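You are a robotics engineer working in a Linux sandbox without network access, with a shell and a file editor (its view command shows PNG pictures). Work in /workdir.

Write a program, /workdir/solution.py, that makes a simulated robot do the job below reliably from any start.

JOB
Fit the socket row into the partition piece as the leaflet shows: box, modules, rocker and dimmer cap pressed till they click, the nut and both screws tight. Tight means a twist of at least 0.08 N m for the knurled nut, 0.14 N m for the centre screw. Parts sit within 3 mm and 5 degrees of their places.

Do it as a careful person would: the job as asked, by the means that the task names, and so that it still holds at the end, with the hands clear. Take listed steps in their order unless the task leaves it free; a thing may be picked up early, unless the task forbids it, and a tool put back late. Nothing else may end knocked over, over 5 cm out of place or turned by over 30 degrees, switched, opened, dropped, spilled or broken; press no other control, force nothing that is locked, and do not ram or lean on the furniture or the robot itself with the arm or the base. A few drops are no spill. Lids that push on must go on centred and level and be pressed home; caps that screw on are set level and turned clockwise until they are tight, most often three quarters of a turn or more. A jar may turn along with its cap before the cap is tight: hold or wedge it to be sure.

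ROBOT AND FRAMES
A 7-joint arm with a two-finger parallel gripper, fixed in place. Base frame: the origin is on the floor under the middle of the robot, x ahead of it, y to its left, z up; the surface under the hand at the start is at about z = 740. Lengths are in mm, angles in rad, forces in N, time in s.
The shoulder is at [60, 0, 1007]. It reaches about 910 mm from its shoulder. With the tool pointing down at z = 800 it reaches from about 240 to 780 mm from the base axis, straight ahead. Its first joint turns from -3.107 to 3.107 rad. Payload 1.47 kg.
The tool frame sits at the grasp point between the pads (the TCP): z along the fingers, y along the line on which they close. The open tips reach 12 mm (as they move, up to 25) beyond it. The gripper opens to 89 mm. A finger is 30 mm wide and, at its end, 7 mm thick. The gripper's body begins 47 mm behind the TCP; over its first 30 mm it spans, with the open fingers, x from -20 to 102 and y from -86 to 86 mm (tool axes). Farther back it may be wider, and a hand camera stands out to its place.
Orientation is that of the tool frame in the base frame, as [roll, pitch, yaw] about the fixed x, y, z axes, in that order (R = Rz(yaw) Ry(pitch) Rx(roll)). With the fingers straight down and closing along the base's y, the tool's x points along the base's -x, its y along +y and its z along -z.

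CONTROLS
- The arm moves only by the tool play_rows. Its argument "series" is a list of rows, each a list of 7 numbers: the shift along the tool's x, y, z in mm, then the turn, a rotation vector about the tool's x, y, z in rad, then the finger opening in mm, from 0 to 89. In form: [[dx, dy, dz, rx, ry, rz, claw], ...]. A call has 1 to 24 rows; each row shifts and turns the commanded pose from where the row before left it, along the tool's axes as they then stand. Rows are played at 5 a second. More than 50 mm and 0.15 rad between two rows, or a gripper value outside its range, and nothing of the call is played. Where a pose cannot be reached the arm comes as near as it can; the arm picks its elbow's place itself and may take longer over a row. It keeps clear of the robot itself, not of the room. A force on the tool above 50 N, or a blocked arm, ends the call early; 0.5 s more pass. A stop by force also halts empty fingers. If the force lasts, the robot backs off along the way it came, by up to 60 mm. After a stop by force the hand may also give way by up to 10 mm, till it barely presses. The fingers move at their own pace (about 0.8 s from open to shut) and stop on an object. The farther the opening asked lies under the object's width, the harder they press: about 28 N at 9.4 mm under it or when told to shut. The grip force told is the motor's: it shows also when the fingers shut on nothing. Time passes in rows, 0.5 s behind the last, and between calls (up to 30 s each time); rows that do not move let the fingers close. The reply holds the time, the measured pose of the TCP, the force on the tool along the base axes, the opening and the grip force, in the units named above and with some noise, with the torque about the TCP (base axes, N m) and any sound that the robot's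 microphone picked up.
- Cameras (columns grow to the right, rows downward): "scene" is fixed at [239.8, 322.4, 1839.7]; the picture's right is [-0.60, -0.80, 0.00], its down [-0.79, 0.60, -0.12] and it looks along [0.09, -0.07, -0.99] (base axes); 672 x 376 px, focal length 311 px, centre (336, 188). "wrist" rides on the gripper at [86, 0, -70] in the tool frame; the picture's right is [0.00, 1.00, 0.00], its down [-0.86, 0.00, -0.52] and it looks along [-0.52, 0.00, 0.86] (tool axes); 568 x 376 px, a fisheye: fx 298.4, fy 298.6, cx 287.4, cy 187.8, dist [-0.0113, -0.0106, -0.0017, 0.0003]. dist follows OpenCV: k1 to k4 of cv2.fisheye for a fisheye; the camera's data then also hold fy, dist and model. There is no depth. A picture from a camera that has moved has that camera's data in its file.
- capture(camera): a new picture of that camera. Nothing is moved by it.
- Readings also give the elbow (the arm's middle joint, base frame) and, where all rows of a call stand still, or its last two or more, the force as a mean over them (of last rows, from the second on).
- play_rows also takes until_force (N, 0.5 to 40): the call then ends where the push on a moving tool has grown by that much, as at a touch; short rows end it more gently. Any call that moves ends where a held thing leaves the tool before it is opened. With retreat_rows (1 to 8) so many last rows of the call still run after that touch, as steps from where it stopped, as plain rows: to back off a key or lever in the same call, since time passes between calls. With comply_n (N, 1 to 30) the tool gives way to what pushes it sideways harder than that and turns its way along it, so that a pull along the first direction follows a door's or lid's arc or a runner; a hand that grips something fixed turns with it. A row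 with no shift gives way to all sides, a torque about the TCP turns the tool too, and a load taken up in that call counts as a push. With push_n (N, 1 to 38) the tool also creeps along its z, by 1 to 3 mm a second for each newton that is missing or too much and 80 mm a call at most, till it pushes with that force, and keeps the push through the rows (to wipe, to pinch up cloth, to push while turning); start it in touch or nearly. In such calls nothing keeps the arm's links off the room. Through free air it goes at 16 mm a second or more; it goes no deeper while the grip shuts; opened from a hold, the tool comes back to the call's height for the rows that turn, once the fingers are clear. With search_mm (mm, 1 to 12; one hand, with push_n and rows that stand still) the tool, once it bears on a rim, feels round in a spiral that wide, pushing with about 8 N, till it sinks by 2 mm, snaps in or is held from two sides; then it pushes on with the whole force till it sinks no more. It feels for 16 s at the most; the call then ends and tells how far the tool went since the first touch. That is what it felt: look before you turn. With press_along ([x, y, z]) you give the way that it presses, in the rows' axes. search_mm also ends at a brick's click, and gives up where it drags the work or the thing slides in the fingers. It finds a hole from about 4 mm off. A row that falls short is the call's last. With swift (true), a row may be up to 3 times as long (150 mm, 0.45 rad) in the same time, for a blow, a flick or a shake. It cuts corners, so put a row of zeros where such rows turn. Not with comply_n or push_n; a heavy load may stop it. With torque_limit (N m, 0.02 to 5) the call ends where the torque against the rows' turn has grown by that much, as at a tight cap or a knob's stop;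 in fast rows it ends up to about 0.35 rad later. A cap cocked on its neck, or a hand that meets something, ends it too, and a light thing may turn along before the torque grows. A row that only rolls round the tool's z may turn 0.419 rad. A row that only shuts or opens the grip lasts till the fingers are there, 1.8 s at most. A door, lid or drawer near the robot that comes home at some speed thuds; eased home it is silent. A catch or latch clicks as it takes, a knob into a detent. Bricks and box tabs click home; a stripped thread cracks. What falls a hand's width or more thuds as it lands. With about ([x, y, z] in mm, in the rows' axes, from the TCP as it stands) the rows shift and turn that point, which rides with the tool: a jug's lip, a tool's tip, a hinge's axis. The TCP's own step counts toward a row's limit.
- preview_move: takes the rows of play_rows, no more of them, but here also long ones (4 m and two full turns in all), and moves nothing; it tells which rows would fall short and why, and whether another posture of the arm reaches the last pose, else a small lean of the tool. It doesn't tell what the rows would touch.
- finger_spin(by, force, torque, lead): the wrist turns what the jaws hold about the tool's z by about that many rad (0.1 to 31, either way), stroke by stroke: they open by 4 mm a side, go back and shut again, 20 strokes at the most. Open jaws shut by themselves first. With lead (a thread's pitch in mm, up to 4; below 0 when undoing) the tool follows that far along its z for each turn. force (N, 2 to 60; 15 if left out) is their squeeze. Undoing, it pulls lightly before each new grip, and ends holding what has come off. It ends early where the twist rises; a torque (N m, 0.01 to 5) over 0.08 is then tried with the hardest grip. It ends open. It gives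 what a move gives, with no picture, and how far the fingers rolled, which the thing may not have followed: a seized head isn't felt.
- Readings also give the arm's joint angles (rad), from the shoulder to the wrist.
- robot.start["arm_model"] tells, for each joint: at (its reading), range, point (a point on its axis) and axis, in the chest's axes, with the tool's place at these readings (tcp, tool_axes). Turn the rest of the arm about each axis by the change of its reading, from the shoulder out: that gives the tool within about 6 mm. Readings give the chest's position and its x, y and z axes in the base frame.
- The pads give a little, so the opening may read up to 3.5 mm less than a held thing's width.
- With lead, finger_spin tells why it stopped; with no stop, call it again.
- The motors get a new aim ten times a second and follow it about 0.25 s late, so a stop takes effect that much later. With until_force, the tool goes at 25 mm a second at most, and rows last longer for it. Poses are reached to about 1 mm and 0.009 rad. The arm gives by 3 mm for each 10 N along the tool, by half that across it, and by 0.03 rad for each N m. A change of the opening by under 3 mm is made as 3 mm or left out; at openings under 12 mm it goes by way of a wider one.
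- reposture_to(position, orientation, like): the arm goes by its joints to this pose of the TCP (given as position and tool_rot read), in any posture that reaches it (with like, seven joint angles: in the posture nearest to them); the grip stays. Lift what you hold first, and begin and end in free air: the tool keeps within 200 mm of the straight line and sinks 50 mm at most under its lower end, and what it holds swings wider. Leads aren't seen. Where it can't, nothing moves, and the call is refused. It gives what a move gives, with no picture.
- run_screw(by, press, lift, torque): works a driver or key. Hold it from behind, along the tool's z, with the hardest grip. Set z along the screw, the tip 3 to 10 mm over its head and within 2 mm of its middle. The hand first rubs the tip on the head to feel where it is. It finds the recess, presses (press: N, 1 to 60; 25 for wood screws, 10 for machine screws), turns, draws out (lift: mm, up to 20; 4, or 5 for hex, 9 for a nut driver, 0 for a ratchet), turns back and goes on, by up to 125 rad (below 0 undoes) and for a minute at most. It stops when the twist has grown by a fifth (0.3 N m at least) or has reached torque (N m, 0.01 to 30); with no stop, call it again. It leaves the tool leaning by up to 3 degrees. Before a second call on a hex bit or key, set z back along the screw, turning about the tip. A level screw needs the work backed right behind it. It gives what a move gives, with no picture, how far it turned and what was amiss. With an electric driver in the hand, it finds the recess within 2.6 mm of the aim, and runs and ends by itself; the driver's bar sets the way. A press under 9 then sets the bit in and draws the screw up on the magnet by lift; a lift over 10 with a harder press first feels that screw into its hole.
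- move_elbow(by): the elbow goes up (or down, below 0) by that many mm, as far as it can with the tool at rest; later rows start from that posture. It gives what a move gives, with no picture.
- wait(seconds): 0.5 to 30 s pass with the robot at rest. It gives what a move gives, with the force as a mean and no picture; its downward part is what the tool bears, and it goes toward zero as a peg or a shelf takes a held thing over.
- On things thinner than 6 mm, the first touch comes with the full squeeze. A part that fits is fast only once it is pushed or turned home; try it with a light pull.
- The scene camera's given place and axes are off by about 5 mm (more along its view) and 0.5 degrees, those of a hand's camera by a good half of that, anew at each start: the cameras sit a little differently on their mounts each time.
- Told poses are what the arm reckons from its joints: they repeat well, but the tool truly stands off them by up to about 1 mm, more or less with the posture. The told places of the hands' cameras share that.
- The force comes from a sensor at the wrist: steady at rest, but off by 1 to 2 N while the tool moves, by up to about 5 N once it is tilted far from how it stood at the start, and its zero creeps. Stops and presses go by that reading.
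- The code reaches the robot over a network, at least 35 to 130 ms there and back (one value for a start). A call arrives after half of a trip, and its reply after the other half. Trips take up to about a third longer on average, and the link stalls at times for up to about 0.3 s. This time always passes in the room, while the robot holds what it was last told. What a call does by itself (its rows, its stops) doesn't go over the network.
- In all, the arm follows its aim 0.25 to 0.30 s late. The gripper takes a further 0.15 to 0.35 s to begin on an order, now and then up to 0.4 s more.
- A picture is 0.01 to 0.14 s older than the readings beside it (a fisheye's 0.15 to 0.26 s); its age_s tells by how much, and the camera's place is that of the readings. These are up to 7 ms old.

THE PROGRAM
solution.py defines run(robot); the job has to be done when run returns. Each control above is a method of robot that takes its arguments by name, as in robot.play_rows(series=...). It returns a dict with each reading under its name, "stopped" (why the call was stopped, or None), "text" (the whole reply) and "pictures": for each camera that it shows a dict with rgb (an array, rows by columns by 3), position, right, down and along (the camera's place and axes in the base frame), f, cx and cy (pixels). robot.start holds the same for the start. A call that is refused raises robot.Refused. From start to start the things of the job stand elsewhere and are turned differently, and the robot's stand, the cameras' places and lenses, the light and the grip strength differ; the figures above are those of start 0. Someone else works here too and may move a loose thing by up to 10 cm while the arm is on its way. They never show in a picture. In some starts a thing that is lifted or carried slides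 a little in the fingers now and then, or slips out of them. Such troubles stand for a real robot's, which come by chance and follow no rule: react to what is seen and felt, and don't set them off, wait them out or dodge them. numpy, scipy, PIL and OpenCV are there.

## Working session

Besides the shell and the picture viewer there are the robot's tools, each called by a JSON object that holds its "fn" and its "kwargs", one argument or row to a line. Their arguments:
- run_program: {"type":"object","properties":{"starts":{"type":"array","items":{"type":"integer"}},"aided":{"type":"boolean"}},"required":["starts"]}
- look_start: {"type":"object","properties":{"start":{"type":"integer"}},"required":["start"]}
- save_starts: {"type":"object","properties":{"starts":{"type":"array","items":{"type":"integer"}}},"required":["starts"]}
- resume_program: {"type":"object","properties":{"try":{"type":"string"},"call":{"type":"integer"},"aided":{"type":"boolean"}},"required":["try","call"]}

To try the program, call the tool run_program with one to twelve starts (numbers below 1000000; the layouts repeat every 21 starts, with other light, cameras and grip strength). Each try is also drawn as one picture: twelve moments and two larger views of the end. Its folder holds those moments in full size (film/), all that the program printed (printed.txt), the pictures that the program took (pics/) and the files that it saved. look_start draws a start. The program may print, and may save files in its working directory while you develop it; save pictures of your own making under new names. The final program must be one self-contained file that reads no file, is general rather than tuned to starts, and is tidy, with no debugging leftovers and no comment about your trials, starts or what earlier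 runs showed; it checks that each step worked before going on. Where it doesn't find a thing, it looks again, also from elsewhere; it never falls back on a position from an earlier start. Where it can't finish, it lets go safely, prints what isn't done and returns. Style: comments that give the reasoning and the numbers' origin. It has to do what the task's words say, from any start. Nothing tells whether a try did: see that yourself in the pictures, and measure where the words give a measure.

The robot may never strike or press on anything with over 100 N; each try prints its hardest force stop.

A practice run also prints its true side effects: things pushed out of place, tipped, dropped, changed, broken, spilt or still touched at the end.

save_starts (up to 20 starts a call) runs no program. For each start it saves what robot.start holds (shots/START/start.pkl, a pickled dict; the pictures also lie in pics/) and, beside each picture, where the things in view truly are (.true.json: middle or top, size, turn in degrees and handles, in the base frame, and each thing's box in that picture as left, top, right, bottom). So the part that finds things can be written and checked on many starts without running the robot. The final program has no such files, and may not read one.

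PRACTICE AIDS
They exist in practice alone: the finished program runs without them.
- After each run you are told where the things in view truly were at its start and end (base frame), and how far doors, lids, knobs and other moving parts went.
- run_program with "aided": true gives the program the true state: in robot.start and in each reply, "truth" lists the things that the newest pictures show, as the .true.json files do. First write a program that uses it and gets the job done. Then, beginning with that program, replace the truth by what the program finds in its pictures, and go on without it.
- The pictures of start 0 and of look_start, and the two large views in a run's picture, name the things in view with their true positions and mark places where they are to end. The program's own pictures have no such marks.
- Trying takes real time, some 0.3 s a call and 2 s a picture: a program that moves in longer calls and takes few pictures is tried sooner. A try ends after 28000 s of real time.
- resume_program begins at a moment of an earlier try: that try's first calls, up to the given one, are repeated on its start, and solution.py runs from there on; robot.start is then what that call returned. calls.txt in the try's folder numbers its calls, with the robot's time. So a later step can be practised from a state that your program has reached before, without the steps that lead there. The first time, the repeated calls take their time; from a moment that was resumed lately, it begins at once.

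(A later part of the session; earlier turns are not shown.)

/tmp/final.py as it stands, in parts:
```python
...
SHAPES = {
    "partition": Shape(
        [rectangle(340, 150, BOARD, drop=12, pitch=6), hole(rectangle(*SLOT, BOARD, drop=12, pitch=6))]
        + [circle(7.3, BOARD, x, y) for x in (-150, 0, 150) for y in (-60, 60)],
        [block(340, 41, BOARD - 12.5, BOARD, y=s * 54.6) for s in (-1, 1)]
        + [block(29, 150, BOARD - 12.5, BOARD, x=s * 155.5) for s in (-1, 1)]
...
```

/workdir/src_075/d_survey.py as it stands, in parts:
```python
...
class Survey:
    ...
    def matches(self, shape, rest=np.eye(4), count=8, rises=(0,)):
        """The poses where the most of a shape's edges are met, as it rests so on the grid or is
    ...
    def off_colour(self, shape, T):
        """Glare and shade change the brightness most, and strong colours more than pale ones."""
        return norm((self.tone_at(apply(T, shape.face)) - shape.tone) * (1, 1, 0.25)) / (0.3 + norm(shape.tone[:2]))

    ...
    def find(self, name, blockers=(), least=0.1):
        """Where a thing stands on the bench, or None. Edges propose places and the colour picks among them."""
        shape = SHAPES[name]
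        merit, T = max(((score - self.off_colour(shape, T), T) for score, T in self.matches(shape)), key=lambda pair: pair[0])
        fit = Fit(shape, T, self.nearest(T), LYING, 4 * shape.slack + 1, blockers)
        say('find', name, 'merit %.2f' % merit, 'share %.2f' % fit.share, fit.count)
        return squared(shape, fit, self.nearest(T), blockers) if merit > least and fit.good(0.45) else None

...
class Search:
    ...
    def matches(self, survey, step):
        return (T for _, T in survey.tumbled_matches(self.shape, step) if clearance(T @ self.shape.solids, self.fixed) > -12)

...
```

```bash
cd /workdir && python3 - <<'EOF'
import sys; sys.path.insert(0,'dev')
from ed import *
p='/workdir/src/d_survey.py'
s=open(p).read()
a='''        """Where a thing stands on the bench, or None. Edges propose places and the colour picks among them."""
        shape = SHAPES[name]
        merit, T = max(((score - self.off_colour(shape, T), T) for score, T in self.matches(shape)), key=lambda pair: pair[0])
'''
b='''        """Where a thing stands on the bench, or None. Edges propose places and the colour picks among them.
        Long edges like the box's propose one every 12 mm, so 24 are weighed."""
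        shape = SHAPES[name]
        proposals = self.matches(shape, count=24)
        merit, T = max(((score - self.off_colour(shape, T), T) for score, T in proposals), key=lambda pair: pair[0])
'''
assert a in s
open(p,'w').write(s.replace(a,b))
EOF
python3 dev/final.py && wc solution.py && grep -n "say(\|trace\|keep(\|truth\|pickle\|open(" solution.py; awk 'length>135' solution.py | wc -l; python3 -m pyflakes solution.py 2>&1 | head; cat src/a_arm.py src/z_run.py
```

```text
  2321  16303 123879 solution.py
0
python3.13: No module named pyflakes
import heapq
from contextlib import suppress
from copy import copy
from functools import lru_cache
from itertools import islice, product

import cv2
import numpy as np
from scipy.fft import fft2, ifft2
from scipy.optimize import minimize
from scipy.spatial.transform import Rotation

UP = np.array([0., 0., 1.])
DEG = np.pi / 180


class Trouble(Exception):
    """A step did not work; whoever catches it tries again or gives up."""


class Refusal(Trouble):
    """The robot did not take a call."""


# On a useless picture a fit may fail in its arithmetic; that is met like any other trouble.
FAULTS = (Trouble, ValueError, cv2.error)


# ---------------------------------------------------------------- poses (4 x 4 matrices, mm)

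def pose(p=(0, 0, 0), turn=(0, 0, 0)):
    T = np.eye(4)
    T[:3, :3] = cv2.Rodrigues(np.asarray(turn, float))[0]
    T[:3, 3] = p
    return T


def flat(x, y, z, yaw=0.):
    return pose((x, y, z), (0, 0, yaw))


def inv(T):
    out = np.eye(4)
    out[:3, :3] = T[:3, :3].T
    out[:3, 3] = -T[:3, :3].T @ T[:3, 3]
    return out


def apply(T, points):
    return np.asarray(points, float) @ T[:3, :3].T + T[:3, 3]


def turn_of(T):
    return Rotation.from_matrix(T[:3, :3]).as_rotvec()


def yaw_of(T):
    return np.arctan2(T[1, 0], T[0, 0])


def lean_of(T):
    """Angle between a pose's z and the vertical, up or down."""
    return np.arccos(min(1., abs(T[2, 2])))


def upright(T):
    return T[2, 2] > np.cos(15 * DEG)


def raised(T, dz):
    return pose((0, 0, dz)) @ T


def wrap(angle, period=2 * np.pi):
    return (angle + period / 2) % period - period / 2


def norm(v):
    return float(np.linalg.norm(v))


def between(A, B, share):
    T = A @ pose(turn=turn_of(inv(A) @ B) * share)
    T[:3, 3] = A[:3, 3] + (B[:3, 3] - A[:3, 3]) * share
    return T


# A level pose times DOWN is the tool pointing down, its camera on the pose's +x side.
DOWN = pose(turn=(np.pi, 0, 0))


def tip(opening):
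    """How far the fingertips reach beyond the TCP: they swing on links of 55 mm, which
    stand straight at an opening of 19 mm (measured by touching the bench)."""
    return 25.3 - 55 + np.sqrt(55 ** 2 - (opening / 2 - 9.5) ** 2)


# ---------------------------------------------------------------- the arm

class Chain:
    """The arm's kinematics, from the model that the robot tells at the start."""

    def __init__(self, start):
        model = start["arm_model"]
        chest = np.eye(4)
        chest[:3, :3] = np.array(start["chest axes"]).T
        chest[:3, 3] = start["chest position"]
        self.at, self.range = np.array(model["at"]), np.array(model["range"])
        self.points = apply(chest, model["point"])
        self.axes = np.array(model["axis"]) @ chest[:3, :3].T
        self.axes /= np.linalg.norm(self.axes, axis=1)[:, None]
        self.tool = chest @ pose(model["tcp"], Rotation.from_matrix(np.array(model["tool_axes"]).T).as_rotvec())
        self.shoulder = self.points[0]

    def forward(self, q):
        """The tool's pose, and a point on each joint's axis and that axis."""
        R, t, points, axes = np.eye(3), np.zeros(3), [], []
        for point, axis, angle in zip(self.points, self.axes, q - self.at):
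            points.append(R @ point + t)
            axes.append(R @ axis)
            R = R @ cv2.Rodrigues(axis * angle)[0]
            t = points[-1] - R @ point
        T = np.eye(4)
        T[:3, :3], T[:3, 3] = R, t
        return T @ self.tool, np.array(points), np.array(axes)

    def polar(self, T):
        x, y = T[:2, 3] - self.shoulder[:2]
        return np.hypot(x, y), np.arctan2(y, x)

    def solve(self, T, near=None):
        """Joints for a pose with the elbow on top (third joint at 0), or None. Margins are
        kept to the joints' ends and to the stretched arm, where it would follow badly, and the
        elbow is kept from swinging far back, where the camera's mast stands."""
        bearing = self.polar(T)[1]
        heading = np.arctan2(T[0, 1], -T[1, 1])
        q = np.array([bearing, 0.3, 0, 1.6, 0, 1.2, wrap(bearing - heading)] if near is None else near, float)
        q[2] = 0
        free = [0, 1, 3, 4, 5, 6]
        for _ in range(30):
            now, points, axes = self.forward(q)
            error = np.r_[(T[:3, 3] - now[:3, 3]) / 300, now[:3, :3] @ turn_of(inv(now) @ T)]
            if np.abs(error).max() < 1e-3:
                q[6] = wrap(q[6])
                inside = np.all((q > self.range[:, 0] + 0.12) & (q < self.range[:, 1] - 0.12))
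                return q if inside and q[3] > 0.72 and q[1] > -0.75 else None
            J = np.c_[np.cross(axes, now[:3, 3] - points) / 300, axes].T[:, free]
            step = J.T @ np.linalg.solve(J @ J.T + 1e-3 * np.eye(6), error)
            q[free] += step * min(1, 0.5 / np.abs(step).max())
        return None


class Arm:
    """Turns poses into rows. Rows count from the commanded pose, so that one is tracked."""

    def __init__(self, robot):
        self.robot, self.chain = robot, Chain(robot.start)
        self.reply, self.heard = robot.start, ""
        self.slipped = False
        self.aim, self.opening = self.pose, 89.

    @property
    def pose(self):
        return pose(self.reply["position"], Rotation.from_euler("xyz", self.reply["tool_rot"]).as_rotvec())

    @property
    def mirrored(self):
        """Where rows take the upper arm past the upright, the first and the third joint may end half
        a turn against each other. With the second one mirrored, that is the same posture."""
        return abs(self.reply["joint angles"][2]) > np.pi / 2

    @property
    def joints(self):
        q = np.array(self.reply["joint angles"])
        if self.mirrored:
            q[:3] = wrap(q[0] + np.pi), -q[1], wrap(q[2] + np.pi)
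        return q

    @property
    def width(self):
        return self.reply["width"]

    @property
    def force(self):
        return np.array(self.reply["contact_force"])

    @property
    def twist(self):
        return self.reply["moment"][2]

    @property
    def snapped(self):
        """A push fit is heard to snap as it takes and to pop if it is pulled out again."""
        return self.heard.rfind("snap") > self.heard.rfind("pop")

    def call(self, control, **arguments):
        try:
            self.reply = getattr(self.robot, control)(**arguments)
        except self.robot.Refused as refusal:
            raise Refusal(f"{control} was refused: {refusal}")
        self.heard += "".join(line for line in self.reply["text"].splitlines() if line.startswith("heard"))
        trace(self, control, arguments)
        # Fingers that press while they stand apart give way, which is told as a slip too.
        if "left the tool" in (self.reply["stopped"] or "") and self.opening == 0:
            self.slipped = True
            raise Trouble("a thing slipped out of the fingers")
        return self.reply["stopped"]

    def resync(self):
        """After a stop the commanded pose is where the tool got to. Its turn is kept unless
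        that changed, since the readings' turn is coarser than the tracked one."""
        turned = norm(turn_of(inv(self.aim) @ self.pose)) > 0.03
        self.aim = self.pose if turned else pose(self.reply["position"], turn_of(self.aim))

    def play(self, poses, still=0, **options):
        """Go through the poses, then stand for some rows. Gives the reason of a stop, if any."""
        poses = list(poses)
        poses += [poses[-1] if poses else self.aim] * still
        for first in range(0, len(poses), 24):
            rows = []
            for T in poses[first:first + 24]:
                # The robot takes a row to 0.1 mm and 0.001 rad, so the aim is tracked that way too.
                step = inv(self.aim) @ T
                shift, turn = step[:3, 3].round(1), turn_of(step).round(3)
                rows.append([float(v) for v in (*shift, *turn, self.opening)])
                self.aim = self.aim @ pose(shift, turn)
            stopped = self.call("play_rows", series=rows, **options)
            astray = norm(self.aim[:3, 3] - self.reply["position"]) > 4.5
            if stopped or (astray and norm(self.force) < 3):
                self.resync()
            if "out of reach" in self.reply["text"] and astray:
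                raise Trouble("the arm fell short of a pose")
            if stopped:
                return stopped
        return None

    def line(self, T, step=40., still=0, **options):
        move = inv(self.aim) @ T
        count = int(max(1, np.ceil(norm(move[:3, 3]) / step), np.ceil(norm(turn_of(move)) / 0.13)))
        return self.play([between(self.aim, T, (i + 1) / count) for i in range(count)], still, **options)

    def lift(self, by, step=40., **options):
        return self.line(raised(self.aim, by), step, **options)

    def shift(self, by, step=40., **options):
        return self.line(pose(by) @ self.aim, step, **options)

    def bearing_down(self, force):
        """The options that keep a downward push through a call."""
        return {"push_n": force, "press_along": [float(v) for v in -self.aim[2, :3]]}

    def press(self, rest):
        """Push straight down, in steps, till a push fit snaps. They take up to 45 N, and at 50 N
        the robot stops by itself. The arm would push the tool outward by half as much, so the
        aim is drawn inward and follows the sideways force. rest is the force told in free air."""
        bearing = self.chain.polar(self.aim)[1]
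        inward = -0.13 * np.array([np.cos(bearing), np.sin(bearing)])
        for _ in range(20):
            *aside, push = self.force - rest
            if push > 45.5 or self.snapped:
                break
            depth = min(5, (47 - push) / 2)
            if self.shift((*(inward * depth * (push > 3) + 0.12 * np.array(aside)), -depth), step=3, still=1):
                break
        # Some push is left on, since a pull of 5 N may undo the fit.
        push = (self.force - rest)[2]
        if push > 8:
            self.shift((self.reply["position"] - self.aim[:3, 3]) * (1 - 6 / push), step=3, still=1)

    def grip(self, opening):
        self.opening = float(np.clip(opening, 0, 89))
        return self.play([], still=3)

    def swing(self, T, joints):
        """Go to a pose by the joints, which also brings the elbow back on top."""
        self.call("reposture_to", position=[float(v) for v in T[:3, 3]], like=[float(v) for v in joints],
                  orientation=[float(v) for v in Rotation.from_matrix(T[:3, :3]).as_euler("xyz")])
        self.aim = T
        if self.reply["stopped"]:
            self.resync()
            raise Trouble("the arm was stopped on its way")


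def run(robot):
    job = Job(robot)
    steps = job.steps()
    for index, (_, *step) in enumerate(steps):
        trouble = job.attempt(*step)
        if trouble:
            job.give_up()
            print(f"Stopped: {trouble}. Not done: {', '.join(what for what, *_ in steps[index:])}.")
            return
    print("The socket row is fitted.")
```

```bash
cd /workdir && cat src/d_screw.py src/f_hand.py
```

```text
def brassness(rgb):
    """Brass gives back far less blue than the wood does, in light and shade alike."""
    return np.log((rgb[..., 0] + rgb[..., 1] + 12) / (2 * rgb[..., 2] + 12))


class ScrewFit:
    """A screw is too small and shiny for edges, so its outline is laid over its colour."""

    PARTS = [apply(SCREW_TIP, np.vstack([circle(width, z)[:, :3] for width, z in rings]))
             for rings in (((3.2, 0), (4.5, 0.8), (4.5, SHANK)), ((HEAD, SHANK), (HEAD, 14), (6.3, SCREW)))]

    def __init__(self, guess, view):
        self.view, self.pose, self.share = view, guess, 0.
        middle = apply(guess, (-4, 0, 3))
        if not view.sees(middle[None])[0]:
            return
        self.scale = view.data["f"] / norm(middle - view.eye)
        self.half = int(14 * self.scale) + 3
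        self.centre = np.round(view.project(middle))
        window = brassness(cv2.getRectSubPix(view.rgb, (2 * self.half + 1,) * 2, tuple(self.centre)))
        window = np.maximum(window - np.median(window), 0)
        self.contrast = np.sort(window.ravel())[-int(35 * self.scale ** 2):].mean()
        self.seen = np.clip(window / (0.6 * self.contrast + 1e-3), 0, 1)
        # The search starts on the colour's centre of mass, in every heading.
        weight = self.seen ** 3 + 1e-9
        pixel = np.array([(weight * index).sum() for index in np.indices(weight.shape)[::-1]]) / weight.sum()
        middle = view.ground(self.centre + pixel - self.half, middle[2])

        def lying(x):
            return flat(middle[0] + x[0], middle[1] + x[1], guess[2, 3], x[2] / 8) @ pose((3, 0, 0))

        def on_head(x):
            return flat(middle[0] + x[0], middle[1] + x[1], guess[2, 3]) @ ON_HEAD

        start = max((np.array([0, 0, 8 * yaw * DEG]) for yaw in range(0, 360, 15)), key=lambda x: self.overlap(lying(x)))
        # Seen along its axis a lying screw looks like one on its head, so that pose has to be clearly better.
        for place, x, doubt in ((lying, start, 0), (lying, start + (0, 0, 8 * np.pi), 0), (on_head, np.zeros(2), 0.06)):
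            best = minimize(lambda x: doubt - self.overlap(place(x)), x, method="Nelder-Mead",
                            options=dict(initial_simplex=np.vstack([x, x + np.eye(len(x))]), xatol=0.03, fatol=1e-3))
            if -best.fun > self.share:
                self.pose, self.share = place(best.x), -best.fun
        say('   screw fit', self.pose[:3, 3], yaw_of(self.pose) / DEG, round(self.share, 3), self.contrast, '' if upright(self.pose) else 'ON HEAD')

    def overlap(self, T):
        size = 2 * self.half + 1
        canvas = np.zeros((4 * size, 4 * size), np.uint8)
        for part in self.PARTS:
            corners = (self.view.project(apply(T, part)) - self.centre + self.half + 0.375) * 64
            cv2.fillConvexPoly(canvas, cv2.convexHull(corners.astype(np.int32)), 255, shift=4)
        drawn = cv2.GaussianBlur(cv2.resize(canvas, (size, size), interpolation=cv2.INTER_AREA) / 255, (0, 0), 0.8)
        return 2 * (drawn * self.seen).sum() / ((drawn ** 2).sum() + (self.seen ** 2).sum() + 1e-6)

    def good(self):
        return self.share > 0.75 and self.contrast > 0.2


def stands_in_hole(view, head):
    """Whether a screw's head shows at that point, and no shank beside it. The log of green / blue
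    is about 1 on brass and under 0.2 on either cover."""
    def brass(diameter):
        _, green, blue = view.sample(view.project(head + circle(diameter, 0)[:, :3])[None])[0].T + 12
        return np.log(green / blue)

    say('standing', np.median(brass(5.5)), brass(16).max())
    return np.median(brass(5.5)) > 0.4 and brass(16).max() < 0.6


# ---------------------------------------------------------------- planning grips

class Grip:
    """A way to hold a part: the tool in the part's frame, and the width between the pads. Pads that
    come with a skew need more room, span, until they have turned the part square. The hand comes and
    goes along out. fits: the part can be fitted so. cost counts against a grip that serves less well."""

    def __init__(self, tool, width, span, cost, out=UP, skew=0., fits=False):
        self.tool, self.width, self.span, self.cost = tool, width, span, cost
        self.out, self.skew, self.fits = out, skew, fits

    def backed(self, by):
        return pose(by * self.out) @ self.tool


def from_above(headings, width, low, fits=True, x=0., tilt=0., skew=0., span=None, cost=0.):
    """Grips on an upright part, by the camera's heading in its frame and by how high over its foot
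    the fingertips end. A lean about the closing line keeps the pads flat on the part and brings
    the wrist nearer; then the pads' low corner is set on the middle."""
    span, grips = span or width / np.cos(skew * DEG) + 30 * np.tan(abs(skew * DEG)), []
    for heading, lean, slide in product(headings, (0, 12, 24, 36, 48, -12, -24), (0, 8, -8)):
        angle, plain = (tilt + lean) * DEG, fits and not (lean or slide or skew)
        ends = pose((slide + 22 * np.sin(angle), 0, low + 15 * abs(np.sin(angle))), (0, -angle, 0))
        tool = flat(x, 0, 0, (heading + skew) * DEG) @ ends @ DOWN @ pose((0, 0, -tip(width)))
        extra = 10 * (not plain) + 10 * abs(lean * DEG) + abs(slide) / 4 + 20 * (span / width - 1)
        grips.append(Grip(tool, width, span, cost + extra, skew=skew * DEG, fits=plain))
    return grips


# Headings: the fingers close across the row, along it, on any side, or all round.
ACROSS, ALONG, SIDES, ROUND = (0, 180), (90, 270), (0, 90, 180, 270), range(0, 360, 15)


def square(width, low, across_fits=True, cost=0.):
    return [grip for headings, skew in product((ACROSS, ALONG), (0, -15, 15, -30, 30))
            for grip in from_above(headings, width, low, headings == ALONG or across_fits, skew=skew, cost=cost)]


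# The more of a part is between the pads the better it holds, so flat parts are gripped down
# to the bench. A cover that lies on the frame leaves room only for a higher grip.
DEEP = 0.4
HIGH_GRIP = {"socket cover": 7, "data cover": 7, "rocker": 7, "dimmer cover": 3}
MODULES = [name for name in SHAPES if "module" in name]
GRIPS = {
    # The box hangs level from its middle divider; outside it the fingers would meet the board.
    "box": from_above(ALONG, 2, 20),
    # A module's block offers the pads only 5 mm, so it is rather carried by its plate. Across
    # the row the fingers would land on the box's pins when they hold the block.
    **dict.fromkeys(MODULES, from_above(ACROSS, 70, 13) + square(BLOCK, PLATE + 1.5, False, 12)),
    "frame": from_above(ACROSS, 81, 0.8) + from_above(ALONG, 24, DEEP, False),
    **{name: square(COVER, DEEP) + square(COVER, low, cost=12) for name, low in HIGH_GRIP.items()},
    "nut": from_above(ROUND, 21, DEEP), "cap": from_above(ROUND, 36, 4),
    # The head goes in the pads' corner, so that the shank stands clear of the fingers' side.
    # The tilt keeps the box on the hand's back off the frame when the screw is stood up.
    "screw": from_above([0], HEAD, 0, x=13.5, tilt=-5)
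    + [grip for heading in ROUND for grip in from_above([heading], HEAD, 1, False, -3, span=HEAD + 8 * abs(np.sin(heading * DEG)))],
    # The driver often stands too far out for an upright hand. From the side the camera also sees its pad.
    "driver": [grip for tilt in (-30, -35, -40) for grip in from_above(ALONG, 42, 172, tilt=tilt)]}
GRIPS["dimmer module"] = GRIPS["dimmer module"] + from_above(SIDES, BUSH, BLOCK_TOP + 1.5, False, cost=5)


def faces(headings, width, length, low, high, span=None):
    """Pairs of opposite faces: the frame between them with its y across, their distance, and their size."""
    return [(flat(0, 0, (low + high) / 2, heading * DEG), width, span or width, length, high - low) for heading in headings]


# By these a part can be pinched however it lies.
FACES = {
    "box": faces(ALONG, 2, 60, 3, RIM - 3) + faces(ACROSS, 67, 60, 0, RIM, 73)
    + [(pose((0, 0, RIM / 2), (side * np.pi / 2, 0, 0)), RIM, RIM, 40, 73) for side in (-1, 1)],
    "frame": faces(ALONG, 24, 46, 0, LEDGE) + faces(ACROSS, 81, 60, 0, FRAME_TOP),
    **dict.fromkeys(MODULES, faces(SIDES, 70, 70, PLATE - 1.5, PLATE) + faces(SIDES, BLOCK, BLOCK, PLATE, PLATE + 6)
                    + faces(ACROSS, 38, 38, 0, PLATE - 4) + faces(ALONG, 38, 38, 0, PLATE - 4, BLOCK)),
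    **{name: faces(SIDES, COVER, COVER, 0, SHAPES[name].height) for name in HIGH_GRIP},
    "nut": faces(ROUND, 21, 2, 0, 9), "cap": faces(ROUND, 36, 2, 0, 20), "screw": [], "driver": faces(SIDES, 42, 30, 140, 200)}


def rests(shape):
    """The ways to put a part on the bench, each with its roll from upright in degrees. Let go with
    a small roll it falls upright; else it lands on a side from which the next grip rights it."""
    headings = ROUND if shape.round else SIDES if shape.length == shape.width else ACROSS
    turned = [(0, np.eye(4))] + [(roll, pose(turn=(roll * DEG, 0, 0)) @ flat(0, 0, 0, heading * DEG))
                                 for roll, heading in product((20, 35, 50, 65, 80, 90, 100, 120, 150, 180), headings)]
    return np.array([roll for roll, _ in turned]), np.array([raised(T, -lowest(T @ shape.solids)) for _, T in turned])


def possible(rest, tool, width):
    """Which of these rests leave the hand over the bench. Leaning by more than 63 degrees it would bring the wrist down on it."""
    T = rest @ tool
    solids = T[:, None] @ hand(width)
    return ((solids[..., 2, 3] - np.abs(solids[..., 2, :3]).sum(-1)).min(1) > -1) & (T[:, 2, 2] < -0.45)


def pinches(name, at):
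    """Grips from every side on a part that lies so, given over the bench. They cost the more, the
    farther from upright the part would have to be put down, and the less of it the pads cover."""
    rolls, rest = rests(shape_of(name))
    for (frame, width, span, length, height), lean in product(FACES[kind_of(name)], range(0, 360, 10)):
        axes = frame @ pose(turn=(0, lean * DEG, 0)) @ DOWN
        steep = -(at @ axes)[2, 2]
        if steep < 0.45:
            continue
        face = apply(frame, np.mgrid[-1:1:21j, 0:1, -1:1:9j].reshape(3, -1).T * (length / 2, 0, height / 2))
        for slide in (0, 8, -8, 16, -16):
            middle = axes @ pose((slide, 0, -tip(width)))
            deepest = min(16, (lowest(at @ middle @ hand(width)) - 0.5) / steep)
            for depth in deepest - np.r_[0:17:2, 22, 30]:
                tool = middle @ pose((0, 0, depth))
                # A pad is 28 mm wide and long, and begins 3 mm from the fingertip.
                x, _, z = apply(inv(tool), face).T
                within = 14 - np.maximum(np.abs(x), np.abs(z - tip(width) + 17))
                if within.max() > 2:
                    roll = rolls[possible(rest, tool, width)].min(initial=200)
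                    lever = norm(face[within > 0].mean(0) - frame[:3, 3])
                    yield Grip(tool, width, span, 20 + roll / 3 + 20 / within.max() + lever / 4 + 3 * (1 - steep), -tool[:3, 2])


HOVER = 90.       # the tool looks from this far over a grip; the fingertips then clear the partition
NEAR = 40.        # and from this far it comes straight at the part


class Planner(Bench):
    """Finds ways to get at a part. It moves nothing."""

    def reachable(self, T, *rises):
        q = self.chain.solve(T)
        return q is not None and all(self.chain.solve(raised(T, rise), q) is not None for rise in rises)

    def elbow_room(self, T, solids):
        """Whether the arm reaches a pose, can rise from it, and touches nothing there."""
        if not self.reachable(T, HOVER):
            return False
        links = self.links(self.chain.solve(T))
        return min(clearance(links, solids), lowest(links) - self.level) > 0

    def play_left(self, T, opening, width, solids, out=UP):
        """The least gap round the hand while it comes at a grip and shuts."""
        moving = np.concatenate([T @ pose((0, 0, tip(width) - tip(opening))) @ fingers(opening), T @ hand_body(opening)])
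        way = [0 * out, 8 * out, 20 * out, NEAR * out, NEAR * out + 25 * UP]
        return clearance(np.concatenate([pose(back) @ moving for back in way]), solids, 6.)

    def in_opening(self, name):
        shaft = self.at["partition"] @ block(SLOT[0], SLOT[1], 0, BOARD)[None]
        return clearance(self.at[name] @ shape_of(name).solids, shaft) < 0

    def grips(self, name, at):
        """The grips with room for the hand on a part that lies so, the cheapest first, each with its opening."""
        solids, own = self.solids(name), at @ shape_of(name).solids
        grips = GRIPS[kind_of(name)] if upright(at) else []
        if not self.stands(at):
            grips = grips + list(pinches(name, raised(at, -self.level)))
        options = [(grip.cost, order, grip, None) for order, grip in enumerate(grips)]
        heapq.heapify(options)
        while options:
            cost, order, grip, opening = heapq.heappop(options)
            if opening:
                yield grip, opening
                continue
            T, out = at @ grip.tool, at[:3, :3] @ grip.out
            if lowest(T @ hand(grip.width)) < self.level - 1 or clearance(T @ fingers(grip.width), solids, 1.) < 0.5:
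                continue
            # The play is shared between the part's side of the fingers and the other.
            gap, opening = max((min(self.play_left(T, opening, grip.width, solids, out), (opening - grip.span) / 2 - 1.5,
                                    6 if grip.out is UP else self.play_left(T, opening, grip.width, own, out) - 1.5), opening)
                               for opening in {min(89, grip.span + 2 * margin) for margin in (8, 5, 3)})
            if gap > 0.5 and self.elbow_room(T, solids) and self.reachable(at @ grip.backed(NEAR), HOVER - NEAR):
                heapq.heappush(options, (cost + 4 / gap + 0.1 * abs(self.chain.solve(T)[6]), order, grip, opening))

    def way_out(self, name, grip):
        """The tool's poses that take a part up to over the board, or None. A part that reaches
        under the board is first slid clear; one in the opening is turned square to it."""
        W, T, solids, tool = self.at["partition"], raised(self.at[name], 2), self.solids(name), grip.tool
        moving = np.concatenate([shape_of(name).solids, tool @ hand(grip.width)])
        board, (x, y) = W @ SHAPES["partition"].solids, (inv(W) @ T)[:2, 3]
        turn = wrap(yaw_of(inv(W) @ T), np.pi / 2) * (not shape_of(name).round and name not in SCREWS)
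        centred = [W @ flat(to, 0, 0, -turn) @ pose((-x, -y, 0)) @ inv(W) @ T
                   for to in (np.clip(x, -80, 80), x) if self.in_opening(name)]
        aside = [W @ pose((far * np.cos(a), far * np.sin(a), 0)) @ inv(W) @ T
                 for far in (4, 8, 14, 22, 35, 50, 70) for a in np.arange(8) * np.pi / 4]
        least = min(1, clearance(T @ moving, solids)) - 0.1

        def slides(ends):
            for end in ends:
                way = [between(T, end, share) for share in np.linspace(0, 1, 2 + int(norm((end - T)[:3, 3]) / 4))]
                if clearance(np.concatenate([P @ moving for P in way]), solids) > least and self.reachable(end @ tool, HOVER):
                    yield way

        # A part that leans on the board has no gap to it to begin with, and one that hangs
        # in the opening is guided by it as far as the hand gives.
        give = 3 if lowest(T @ shape_of(name).solids) > self.level + 7 else 0.3
        for wanted in (2.5, 0.3, min(0.3, clearance(T @ moving, board) - give)):
            for way in slides([T, *centred, *aside]):
                if clearance(np.concatenate([raised(way[-1], rise) @ moving for rise in range(0, 64, 8)]), board) > wanted:
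                    return [P @ tool for P in way]
        for way in slides(centred):
            way += self.thread(way[-1], moving, solids)
            if way[-1][2, 3] > self.level + BOARD and self.reachable(way[-1] @ tool, 20):
                return [P @ tool for P in way]
        return None

    def thread(self, T, moving, solids):
        """A module's plate is wider than the opening, so it has to come out tipped about the
        row. Of the ways over a lattice of rise, side step and tip, the widest is taken."""
        axis = self.at["partition"] @ pose((0, 0, PLATE))
        queue, seen = [(-2., 0, 0, (0, 0, 0), [])], {(0, 0, 0)}
        while queue:
            tightness, _, _, here, way = heapq.heappop(queue)
            if here[0] * 3 > BOARD + 25:
                return way
            for step in ((1, 0, 0), (0, 1, 0), (0, -1, 0), (0, 0, 1), (0, 0, -1)):
                rise, side, tipped = there = tuple(np.add(here, step))
                if there not in seen and abs(side) <= 6 and abs(tipped) <= 10:
                    seen.add(there)
                    P = axis @ pose((0, 1.5 * side, 3 * rise), (5 * tipped * DEG, 0, 0)) @ inv(axis) @ T
                    gap = min(clearance(P @ moving, solids, 2.), lowest(P @ moving) - self.level + 1)
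                    if gap > 0.3:
                        heapq.heappush(queue, (max(tightness, -gap), -rise, len(way), there, way + [P]))
        return []

    def plan_grip(self, name, failed=()):
        """The cheapest grip from which the part can be taken out and its opening, or None.
        Grips like those that have failed are tried last."""
        def tried(plan):
            offs = [inv(tool) @ plan[0].tool for tool in failed]
            return sum(norm(turn_of(off)) < 0.3 and norm(off[:3, 3]) < 3 for off in offs) > 1

        plans = sorted(islice(self.grips(name, self.at[name]), 12), key=tried)
        return next((plan for plan in plans if self.way_out(name, plan[0])), None)

    def plan_rake(self, name):
        """Where shut fingers come down behind a part that has no room round it, and by what
        they push it to where it has. They lean over the part so as to reach under the board;
        where even so they cannot get behind it, they come down on top and drag it. A screw on its
        head is pushed over by its tip, by fingers that pass 2 mm over it once it lies."""
        T, solids, low = self.at[name], self.solids(name), 1.5
        own = T @ shape_of(name).solids
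        if name in SCREWS and not upright(T):
            T, low = flat(*T[:2, 3], self.level), HEAD + 2.5
        least = min(1, clearance(own, solids)) - 0.1
        strokes = []
        for length, heading in product((45, 70, 100), range(0, 360, 30)):
            ahead = flat(*own[:, :2, 3].mean(0), self.level, yaw_of(self.at["partition"]) + heading * DEG)
            push = length * ahead[:3, 0]
            if clearance(np.concatenate([pose(push * share) @ own for share in np.linspace(0, 1, 6)]), solids) > least \
                    and self.on_bench(pose(push) @ T) and next(self.grips(name, pose(0.8 * push) @ T), None):
                strokes.append((ahead, push))
        for short, aside, (ahead, push) in product(range(0, 32, 4), (0, 8, -8, 16, -16), strokes):
            tool = self.behind(own, solids, ahead @ pose((0, aside, low)), push, short)
            if tool is not None:
                return tool, push
        raise Trouble(f"there is no room to grip the {name}")

    def behind(self, own, solids, ahead, push, short):
        """The pose of shut fingers, as low as ahead and so far short of a part's back, that leaves the most room for a push."""
        best, widest, shut = None, 1., hand(0)
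        for lean, side in product((0, 12, 24, 35, 40, 45), (90, -90)):
            tool = ahead @ pose(turn=(0, lean * DEG, 0)) @ flat(0, 0, 0, side * DEG) @ DOWN @ pose((0, 0, -tip(0)))
            tool = raised(tool, ahead[2, 3] - lowest(tool @ shut))
            while clearance(tool @ shut, own, 3.) < 2:
                tool = pose(-ahead[:3, 0]) @ tool
            tool = landed = pose(short * ahead[:3, 0]) @ tool
            while clearance(landed @ shut, own, 3.) < -1:
                landed = landed @ pose((0, 0, -1))
            if clearance(pose(3 * ahead[:3, 0]) @ landed @ shut, own, 3.) > 0:
                continue
            way = [landed @ pose((0, 0, -back)) for back in range(0, 120, 10)]
            way += [pose(push * share) @ landed for share in (0.5, 1)]
            gap = clearance(np.concatenate([P @ shut for P in way]), solids, 4.)
            if gap > widest and all(self.reachable(P) for P in (tool, *way[-3:])):
                best, widest = tool, gap
        return best

    def free_spot(self, taken=None):
        """A pose for the held part, as near upright as the grip allows, where it is easy to grip
        again and away from a spot that is taken; or None."""
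        name, solids, shape, width = self.held, self.solids(), shape_of(self.held), self.arm.width
        places = [self.at["partition"] @ pose((x, y, 0)) for x in range(-360, 361, 20) for y in range(-170, 171, 20)
                  if abs(x) > 170 or abs(y) > 75]
        places = [place for place in places if taken is None or norm((place - taken)[:2, 3]) > 70]
        places = sorted(filter(self.on_bench, places), key=lambda place: abs(self.chain.polar(place)[0] - 420))
        sites = [place @ flat(0, 0, 0, yaw * DEG) for place, yaw in product(places, range(0, 360, 45))]
        tool, (rolls, rest) = inv(self.in_hand), rests(shape)
        good = possible(rest, tool, self.gripped) | (rolls == 0) * self.grip.fits
        for roll in np.unique(rolls[good]):
            # Of rests with the same roll the one is taken where the hand stands steepest.
            lying = min(rest[good & (rolls == roll)], key=lambda T: (T @ tool)[2, 2])
            fallen = flat(0, 0, 0, yaw_of(lying))
            ground = np.concatenate([lying @ shape.solids, fallen @ shape.solids])
            gaps = np.digitize([clearance(site @ ground, solids, 26.) for site in sites], (6, 14, 25))
            for index in np.argsort(-gaps, kind="stable")[:np.count_nonzero(gaps)]:
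                at = sites[index] @ lying
                if self.play_left(at @ tool, width + 16, width, solids, at[:3, :3] @ self.grip.out) > 5 \
                        and self.elbow_room(at @ tool, solids) and abs(self.chain.solve(at @ tool)[6]) < 2.5 \
                        and self.easy_to_fit(name, sites[index] @ fallen, solids):
                    return at
        return None

    def easy_to_fit(self, name, at, solids):
        return any(self.play_left(at @ grip.tool, min(89, grip.width + 16), grip.width, solids) > 5
                   and self.reachable(at @ grip.tool, HOVER) for grip in GRIPS[kind_of(name)] if grip.fits)
```

```bash
cd /workdir && cat src/g_take.py
```

```text
# ---------------------------------------------------------------- taking and putting

class Hand(Planner):

    def take(self, name):
        """Pick a part up. Gives whether it can be fitted from this grip."""
        arm, failed = self.arm, []
        if self.held:
            self.set_down()
        for _ in range(12):
            self.account_for(name)
            plan = self.plan_grip(name, failed)
            if plan is None:
                self.rake(name)
                continue
            grip, opening = plan
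            say('grip', name, 'heading', yaw_of(grip.tool) / DEG, 'lean', lean_of(self.at[name] @ grip.tool) / DEG, 'opening', opening, 'tool', grip.tool[:3, 3], grip.width, grip.fits, 'cost', grip.cost)
            hover = raised(self.at[name] @ grip.backed(NEAR), HOVER - NEAR)
            planned = self.at[name] @ grip.tool
            arm.grip(89)
            self.travel(hover)
            view = self.snap()
            if not self.shows(view, name):
                view = self.look(self.at[name][:3, 3], 215) or view
                self.travel(hover)
            if not self.check_round(name, view):
                continue
            T, way = self.at[name] @ grip.tool, self.way_out(name, grip)
            if not way or norm((T - planned)[:2, 3]) > 4 or norm(turn_of(inv(T) @ planned)) > 0.06 + 0.1 * (name in SCREWS):
                continue
            if not self.grasp(name, grip, opening):
                failed.append(grip.tool)
                arm.line(self.at[name] @ grip.backed(NEAR), step=15)
                arm.line(hover)
                # A leaning part may have been upset; one that is missed again and again is not where it seems.
                if not self.stands(self.at[name]) or len(failed) % 3 == 0:
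                    self.lose(name)
                continue
            if len(way) > 2 and arm.play(way, until_force=12):
                raise Trouble(f"the {name} is caught")
            arm.lift(max(35, T[2, 3] + HOVER - arm.aim[2, 3]), step=25)
            if norm(turn_of(inv(arm.aim) @ T)) > 0.2:
                arm.line(pose(arm.aim[:3, 3], turn_of(T)))
            return self.still_held(self.snap()) and grip.fits
        raise Trouble(f"the {name} could not be picked up")

    def grasp(self, name, grip, opening):
        """Come at a part and shut the fingers. Gives whether they hold it."""
        arm, at, T = self.arm, self.at[name], self.at[name] @ grip.tool
        arm.grip(opening)
        arm.line(raised(at @ grip.backed(NEAR), HOVER - NEAR - 15))
        # Fingers that are to end on the bench beside a screw feel for it, which also tells its height.
        feel = name in SCREWS
        if grip.out is UP or not arm.line(at @ grip.backed(NEAR), step=6, until_force=6):
            arm.line(raised(T, 4 * feel), step=6, until_force=6)
        if feel and arm.pose[2, 3] < T[2, 3] + 5.5:
            arm.line(raised(T, -1.8), step=2, still=1)
            T = raised(T, np.clip(arm.pose[2, 3] - T[2, 3], -2, 2))
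        if arm.pose[2, 3] > T[2, 3] + (1.5 if grip.out is UP else 3):
            return False
        arm.grip(0)
        # The pads give, so the opening reads up to 3.5 mm less than the width.
        if not max(0.5, grip.width - 4.5) < arm.width < grip.span + 2.5:
            say('bad width', arm.width)
            arm.grip(opening)
            return False
        # The pads centre and square the part; along them it stays as it lay.
        off = inv(arm.pose) @ T
        self.in_hand = pose(off[:3, 3] * (1, 0, 1), turn_of(off) * (0, 1, 0)) @ inv(grip.tool) @ flat(0, 0, 0, grip.skew)
        self.held, self.grip, self.gripped = name, grip, arm.width
        if name == "driver" and self.stands(at):
            # The block is loose, so the driver goes back to where it has just stood.
            stood = arm.pose @ self.in_hand
            self.at["tool block"] = flat(*stood[:2, 3], self.level, yaw_of(stood))
        del self.at[name]
        return True

    def rake(self, name):
        arm, (T, push) = self.arm, self.plan_rake(name)
        say('rake', name, push, lean_of(T) / DEG)
        back = pose((0, 0, -110))
        self.travel(T @ back)
        arm.grip(0)
        landed = arm.line(T @ pose((0, 0, -20)), step=5, until_force=4) or arm.line(T, step=2, until_force=3)
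        if arm.aim[2, 3] - T[2, 3] < shape_of(name).height + 2:
            # On top of the part the fingers keep a light push, so that they ride over what stands out.
            arm.shift(push, step=2, until_force=10, **(arm.bearing_down(5) if landed else {}))
            arm.resync()
            self.at[name] = pose((arm.aim - T)[:3, 3] * (1, 1, 0)) @ self.at[name]
        arm.line(arm.aim @ back, step=15)
        self.lose(name)

    def still_held(self, view):
        """Measure how the part sits in the fingers."""
        if self.empty():
            raise Trouble(f"the {self.held} slipped out of the fingers")
        if self.held in SCREWS:
            return True

        def fitted(guess, spread, reach):
            return Fit(HELD[self.held], guess, [view], spread, reach, self.solids(), about=view.tool @ pose((0, 0, 18)))

        def better(others, margin):
            other = max(others, key=lambda other: other.strength, default=fit)
            return other if other.strength > fit.strength + margin else fit

        fit = fitted(view.tool @ self.in_hand, GRIPPED, 4.)
        # In the picture a sag looks much like a shift along the pads, so it is always weighed against one.
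        fit = better([fitted(view.tool @ pose((0, 0, sag)) @ self.in_hand, SAGGED, 4.) for sag in (1.5, 4, 6.5)], 0.02)
        if not fit.good(0.85):
            # It may have slid up or down, or have been pushed along the pads just before they shut.
            # What lies behind it has edges too, so another pose has to be clearly better.
            shifts = [(0, 0, slid) for slid in (-5, 2, 6, 10, 14)] + [(along, 0, 0) for along in range(-16, 17, 4)]
            fit = better([fitted(view.tool @ pose(shift) @ self.in_hand, SLID, 6.) for shift in shifts], 0.1)
        if self.held in ("box", "frame"):
            # They may have been caught by their next crosspiece, which only their ends tell.
            shifted = [fit.pose @ pose((x, 0, 0)) for x in (-PITCH, PITCH)]
            fit = better([fitted(T, GRIPPED, 4.) for T in shifted if abs((inv(T) @ view.tool)[0, 3]) < 1.5 * PITCH], 0.04)
        if fit.good(0.5):
            self.in_hand = inv(view.tool) @ fit.pose
            say('in hand', self.in_hand[:3, 3], turn_of(self.in_hand @ DOWN) / DEG)
        # A part that hangs far from how it was to be gripped is no longer fitted from this grip.
        off = self.in_hand @ self.grip.tool
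        return fit.good(0.5) and abs(off[0, 3]) < 9 and lean_of(off) < (20 if self.held == "driver" else 8) * DEG

    def empty(self):
        """A screw that was gripped askew may turn in the fingers and get thinner."""
        return self.arm.slipped or self.arm.width < (3 if self.held in SCREWS else max(0.5, self.gripped - 12))

    def recover(self):
        """After a trouble: get clear, and get the hand free without dropping anything."""
        arm = self.arm
        arm.resync()
        if self.held and self.empty():
            arm.grip(0)
            # The part may still hang by some narrower bit of it.
            if arm.width > 1:
                self.lower_to_rest()
            name = self.held
            self.let_go()
            self.lose(name)
        elif not self.held and arm.opening == 0 and arm.width > 1:
            arm.grip(arm.width + 10)
        arm.slipped = False
        arm.lift(np.clip(self.level + 200 - arm.pose[2, 3], 0, 80), step=15)
        if self.held:
            self.set_down()

    def lower_to_rest(self):
        self.arm.lift(self.level + tip(0) - self.arm.pose[2, 3], step=5, until_force=3)

    def give_up(self):
        """What could not be put on a free spot is let go where it first rests."""
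        if self.held:
            with suppress(Trouble):
                self.lower_to_rest()
                self.let_go()
                self.arm.lift(HOVER)

    def let_go(self, margin=5.):
        self.at[self.held], self.held = self.arm.pose @ self.in_hand, None
        self.arm.grip(max(self.arm.width + 3 + 2 * margin, 16))

    def set_down(self):
        """Put the held part on a free spot. If it lands too high, something may lie there; if it
        does so on a second spot too, it hangs otherwise than was thought."""
        name, arm = self.held, self.arm
        if name == "driver":
            return self.put_driver_back()
        spot = self.free_spot()
        if spot is None:
            raise Trouble(f"there is no free place for the {name}")
        even = self.touch_down(spot)
        other = None if even else self.free_spot(spot)
        if other is not None:
            arm.lift(HOVER)
            spot, even = other, self.touch_down(other)
        self.let_go(5 if self.grip.out is UP else 8)
        self.withdraw(spot)
        self.at[name] = flat(*self.at[name][:2, 3], self.level, yaw_of(self.at[name]))
        if not (even and self.stands(spot)):
            self.lose(name)

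    def touch_down(self, spot):
        """Lower the held part onto a spot. Gives whether it lands at the right height."""
        arm = self.arm
        self.travel(raised(spot @ inv(self.in_hand), HOVER))
        self.still_held(self.snap())
        T = spot @ inv(self.in_hand)
        if not arm.line(raised(T, 12), step=5, until_force=4):
            arm.line(raised(T, -4), step=2, until_force=3)
        say('set down', arm.pose[2, 3] - T[2, 3], 'roll', np.arccos(spot[2, 2]) / DEG, 'lean', lean_of(T) / DEG)
        return arm.pose[2, 3] < T[2, 3] + 6

    def withdraw(self, at):
        """Take the open hand from a part that has been put down so."""
        self.arm.shift(NEAR * at[:3, :3] @ self.grip.out, step=20 if self.grip.out is UP else 8)
        self.arm.lift(HOVER - NEAR)

    def put_driver_back(self):
        """Turned as it stood, if the arm reaches that from this grip."""
        arm, solids = self.arm, self.solids()
        homes = [self.at["tool block"] @ flat(0, 0, 0, turn * DEG) for turn in (0, 180, 90, -90, 45, -45, 135, -135)]
        home = next((home for home in homes if self.elbow_room(home @ inv(self.in_hand), solids)
                     and self.play_left(home @ inv(self.in_hand), 60, 42, solids) > 0), homes[0])
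        self.travel(raised(home @ inv(self.in_hand), HOVER))
        self.still_held(self.snap())
        T = home @ inv(self.in_hand)
        for aside in [(0, 0)] + [(r * np.cos(a), r * np.sin(a)) for r in (3, 6) for a in np.arange(2 * r) * np.pi / r]:
            aim = pose((*aside, 0)) @ T
            arm.line(raised(aim, 72), until_force=4)
            arm.line(raised(aim, -3), step=4, until_force=4)
            say('driver down', arm.pose[2, 3] - T[2, 3], arm.force)
            # The block's top is 64 mm up. Under that the tip is in the hole and only rubs on its wall.
            if 10 <= arm.pose[2, 3] - T[2, 3] < 61:
                arm.line(raised(aim, -3), step=4, until_force=10)
                say('driver on', arm.pose[2, 3] - T[2, 3], arm.force)
            if arm.pose[2, 3] - T[2, 3] < 10:
                self.let_go(8)
                self.at["driver"] = home
                self.withdraw(home)
                return
            arm.line(raised(aim, 72), step=10)
        raise Trouble("the driver does not go into its block")

    def fetch(self, name):
        """Get a part into the hand the way it is fitted, by way of a free spot if need be. One
        that lies upside down takes two moves to be righted."""
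        for _ in range(6):
            if self.take(name):
                return
            self.set_down()
        raise Trouble(f"the {name} cannot be gripped the way it is fitted")
```

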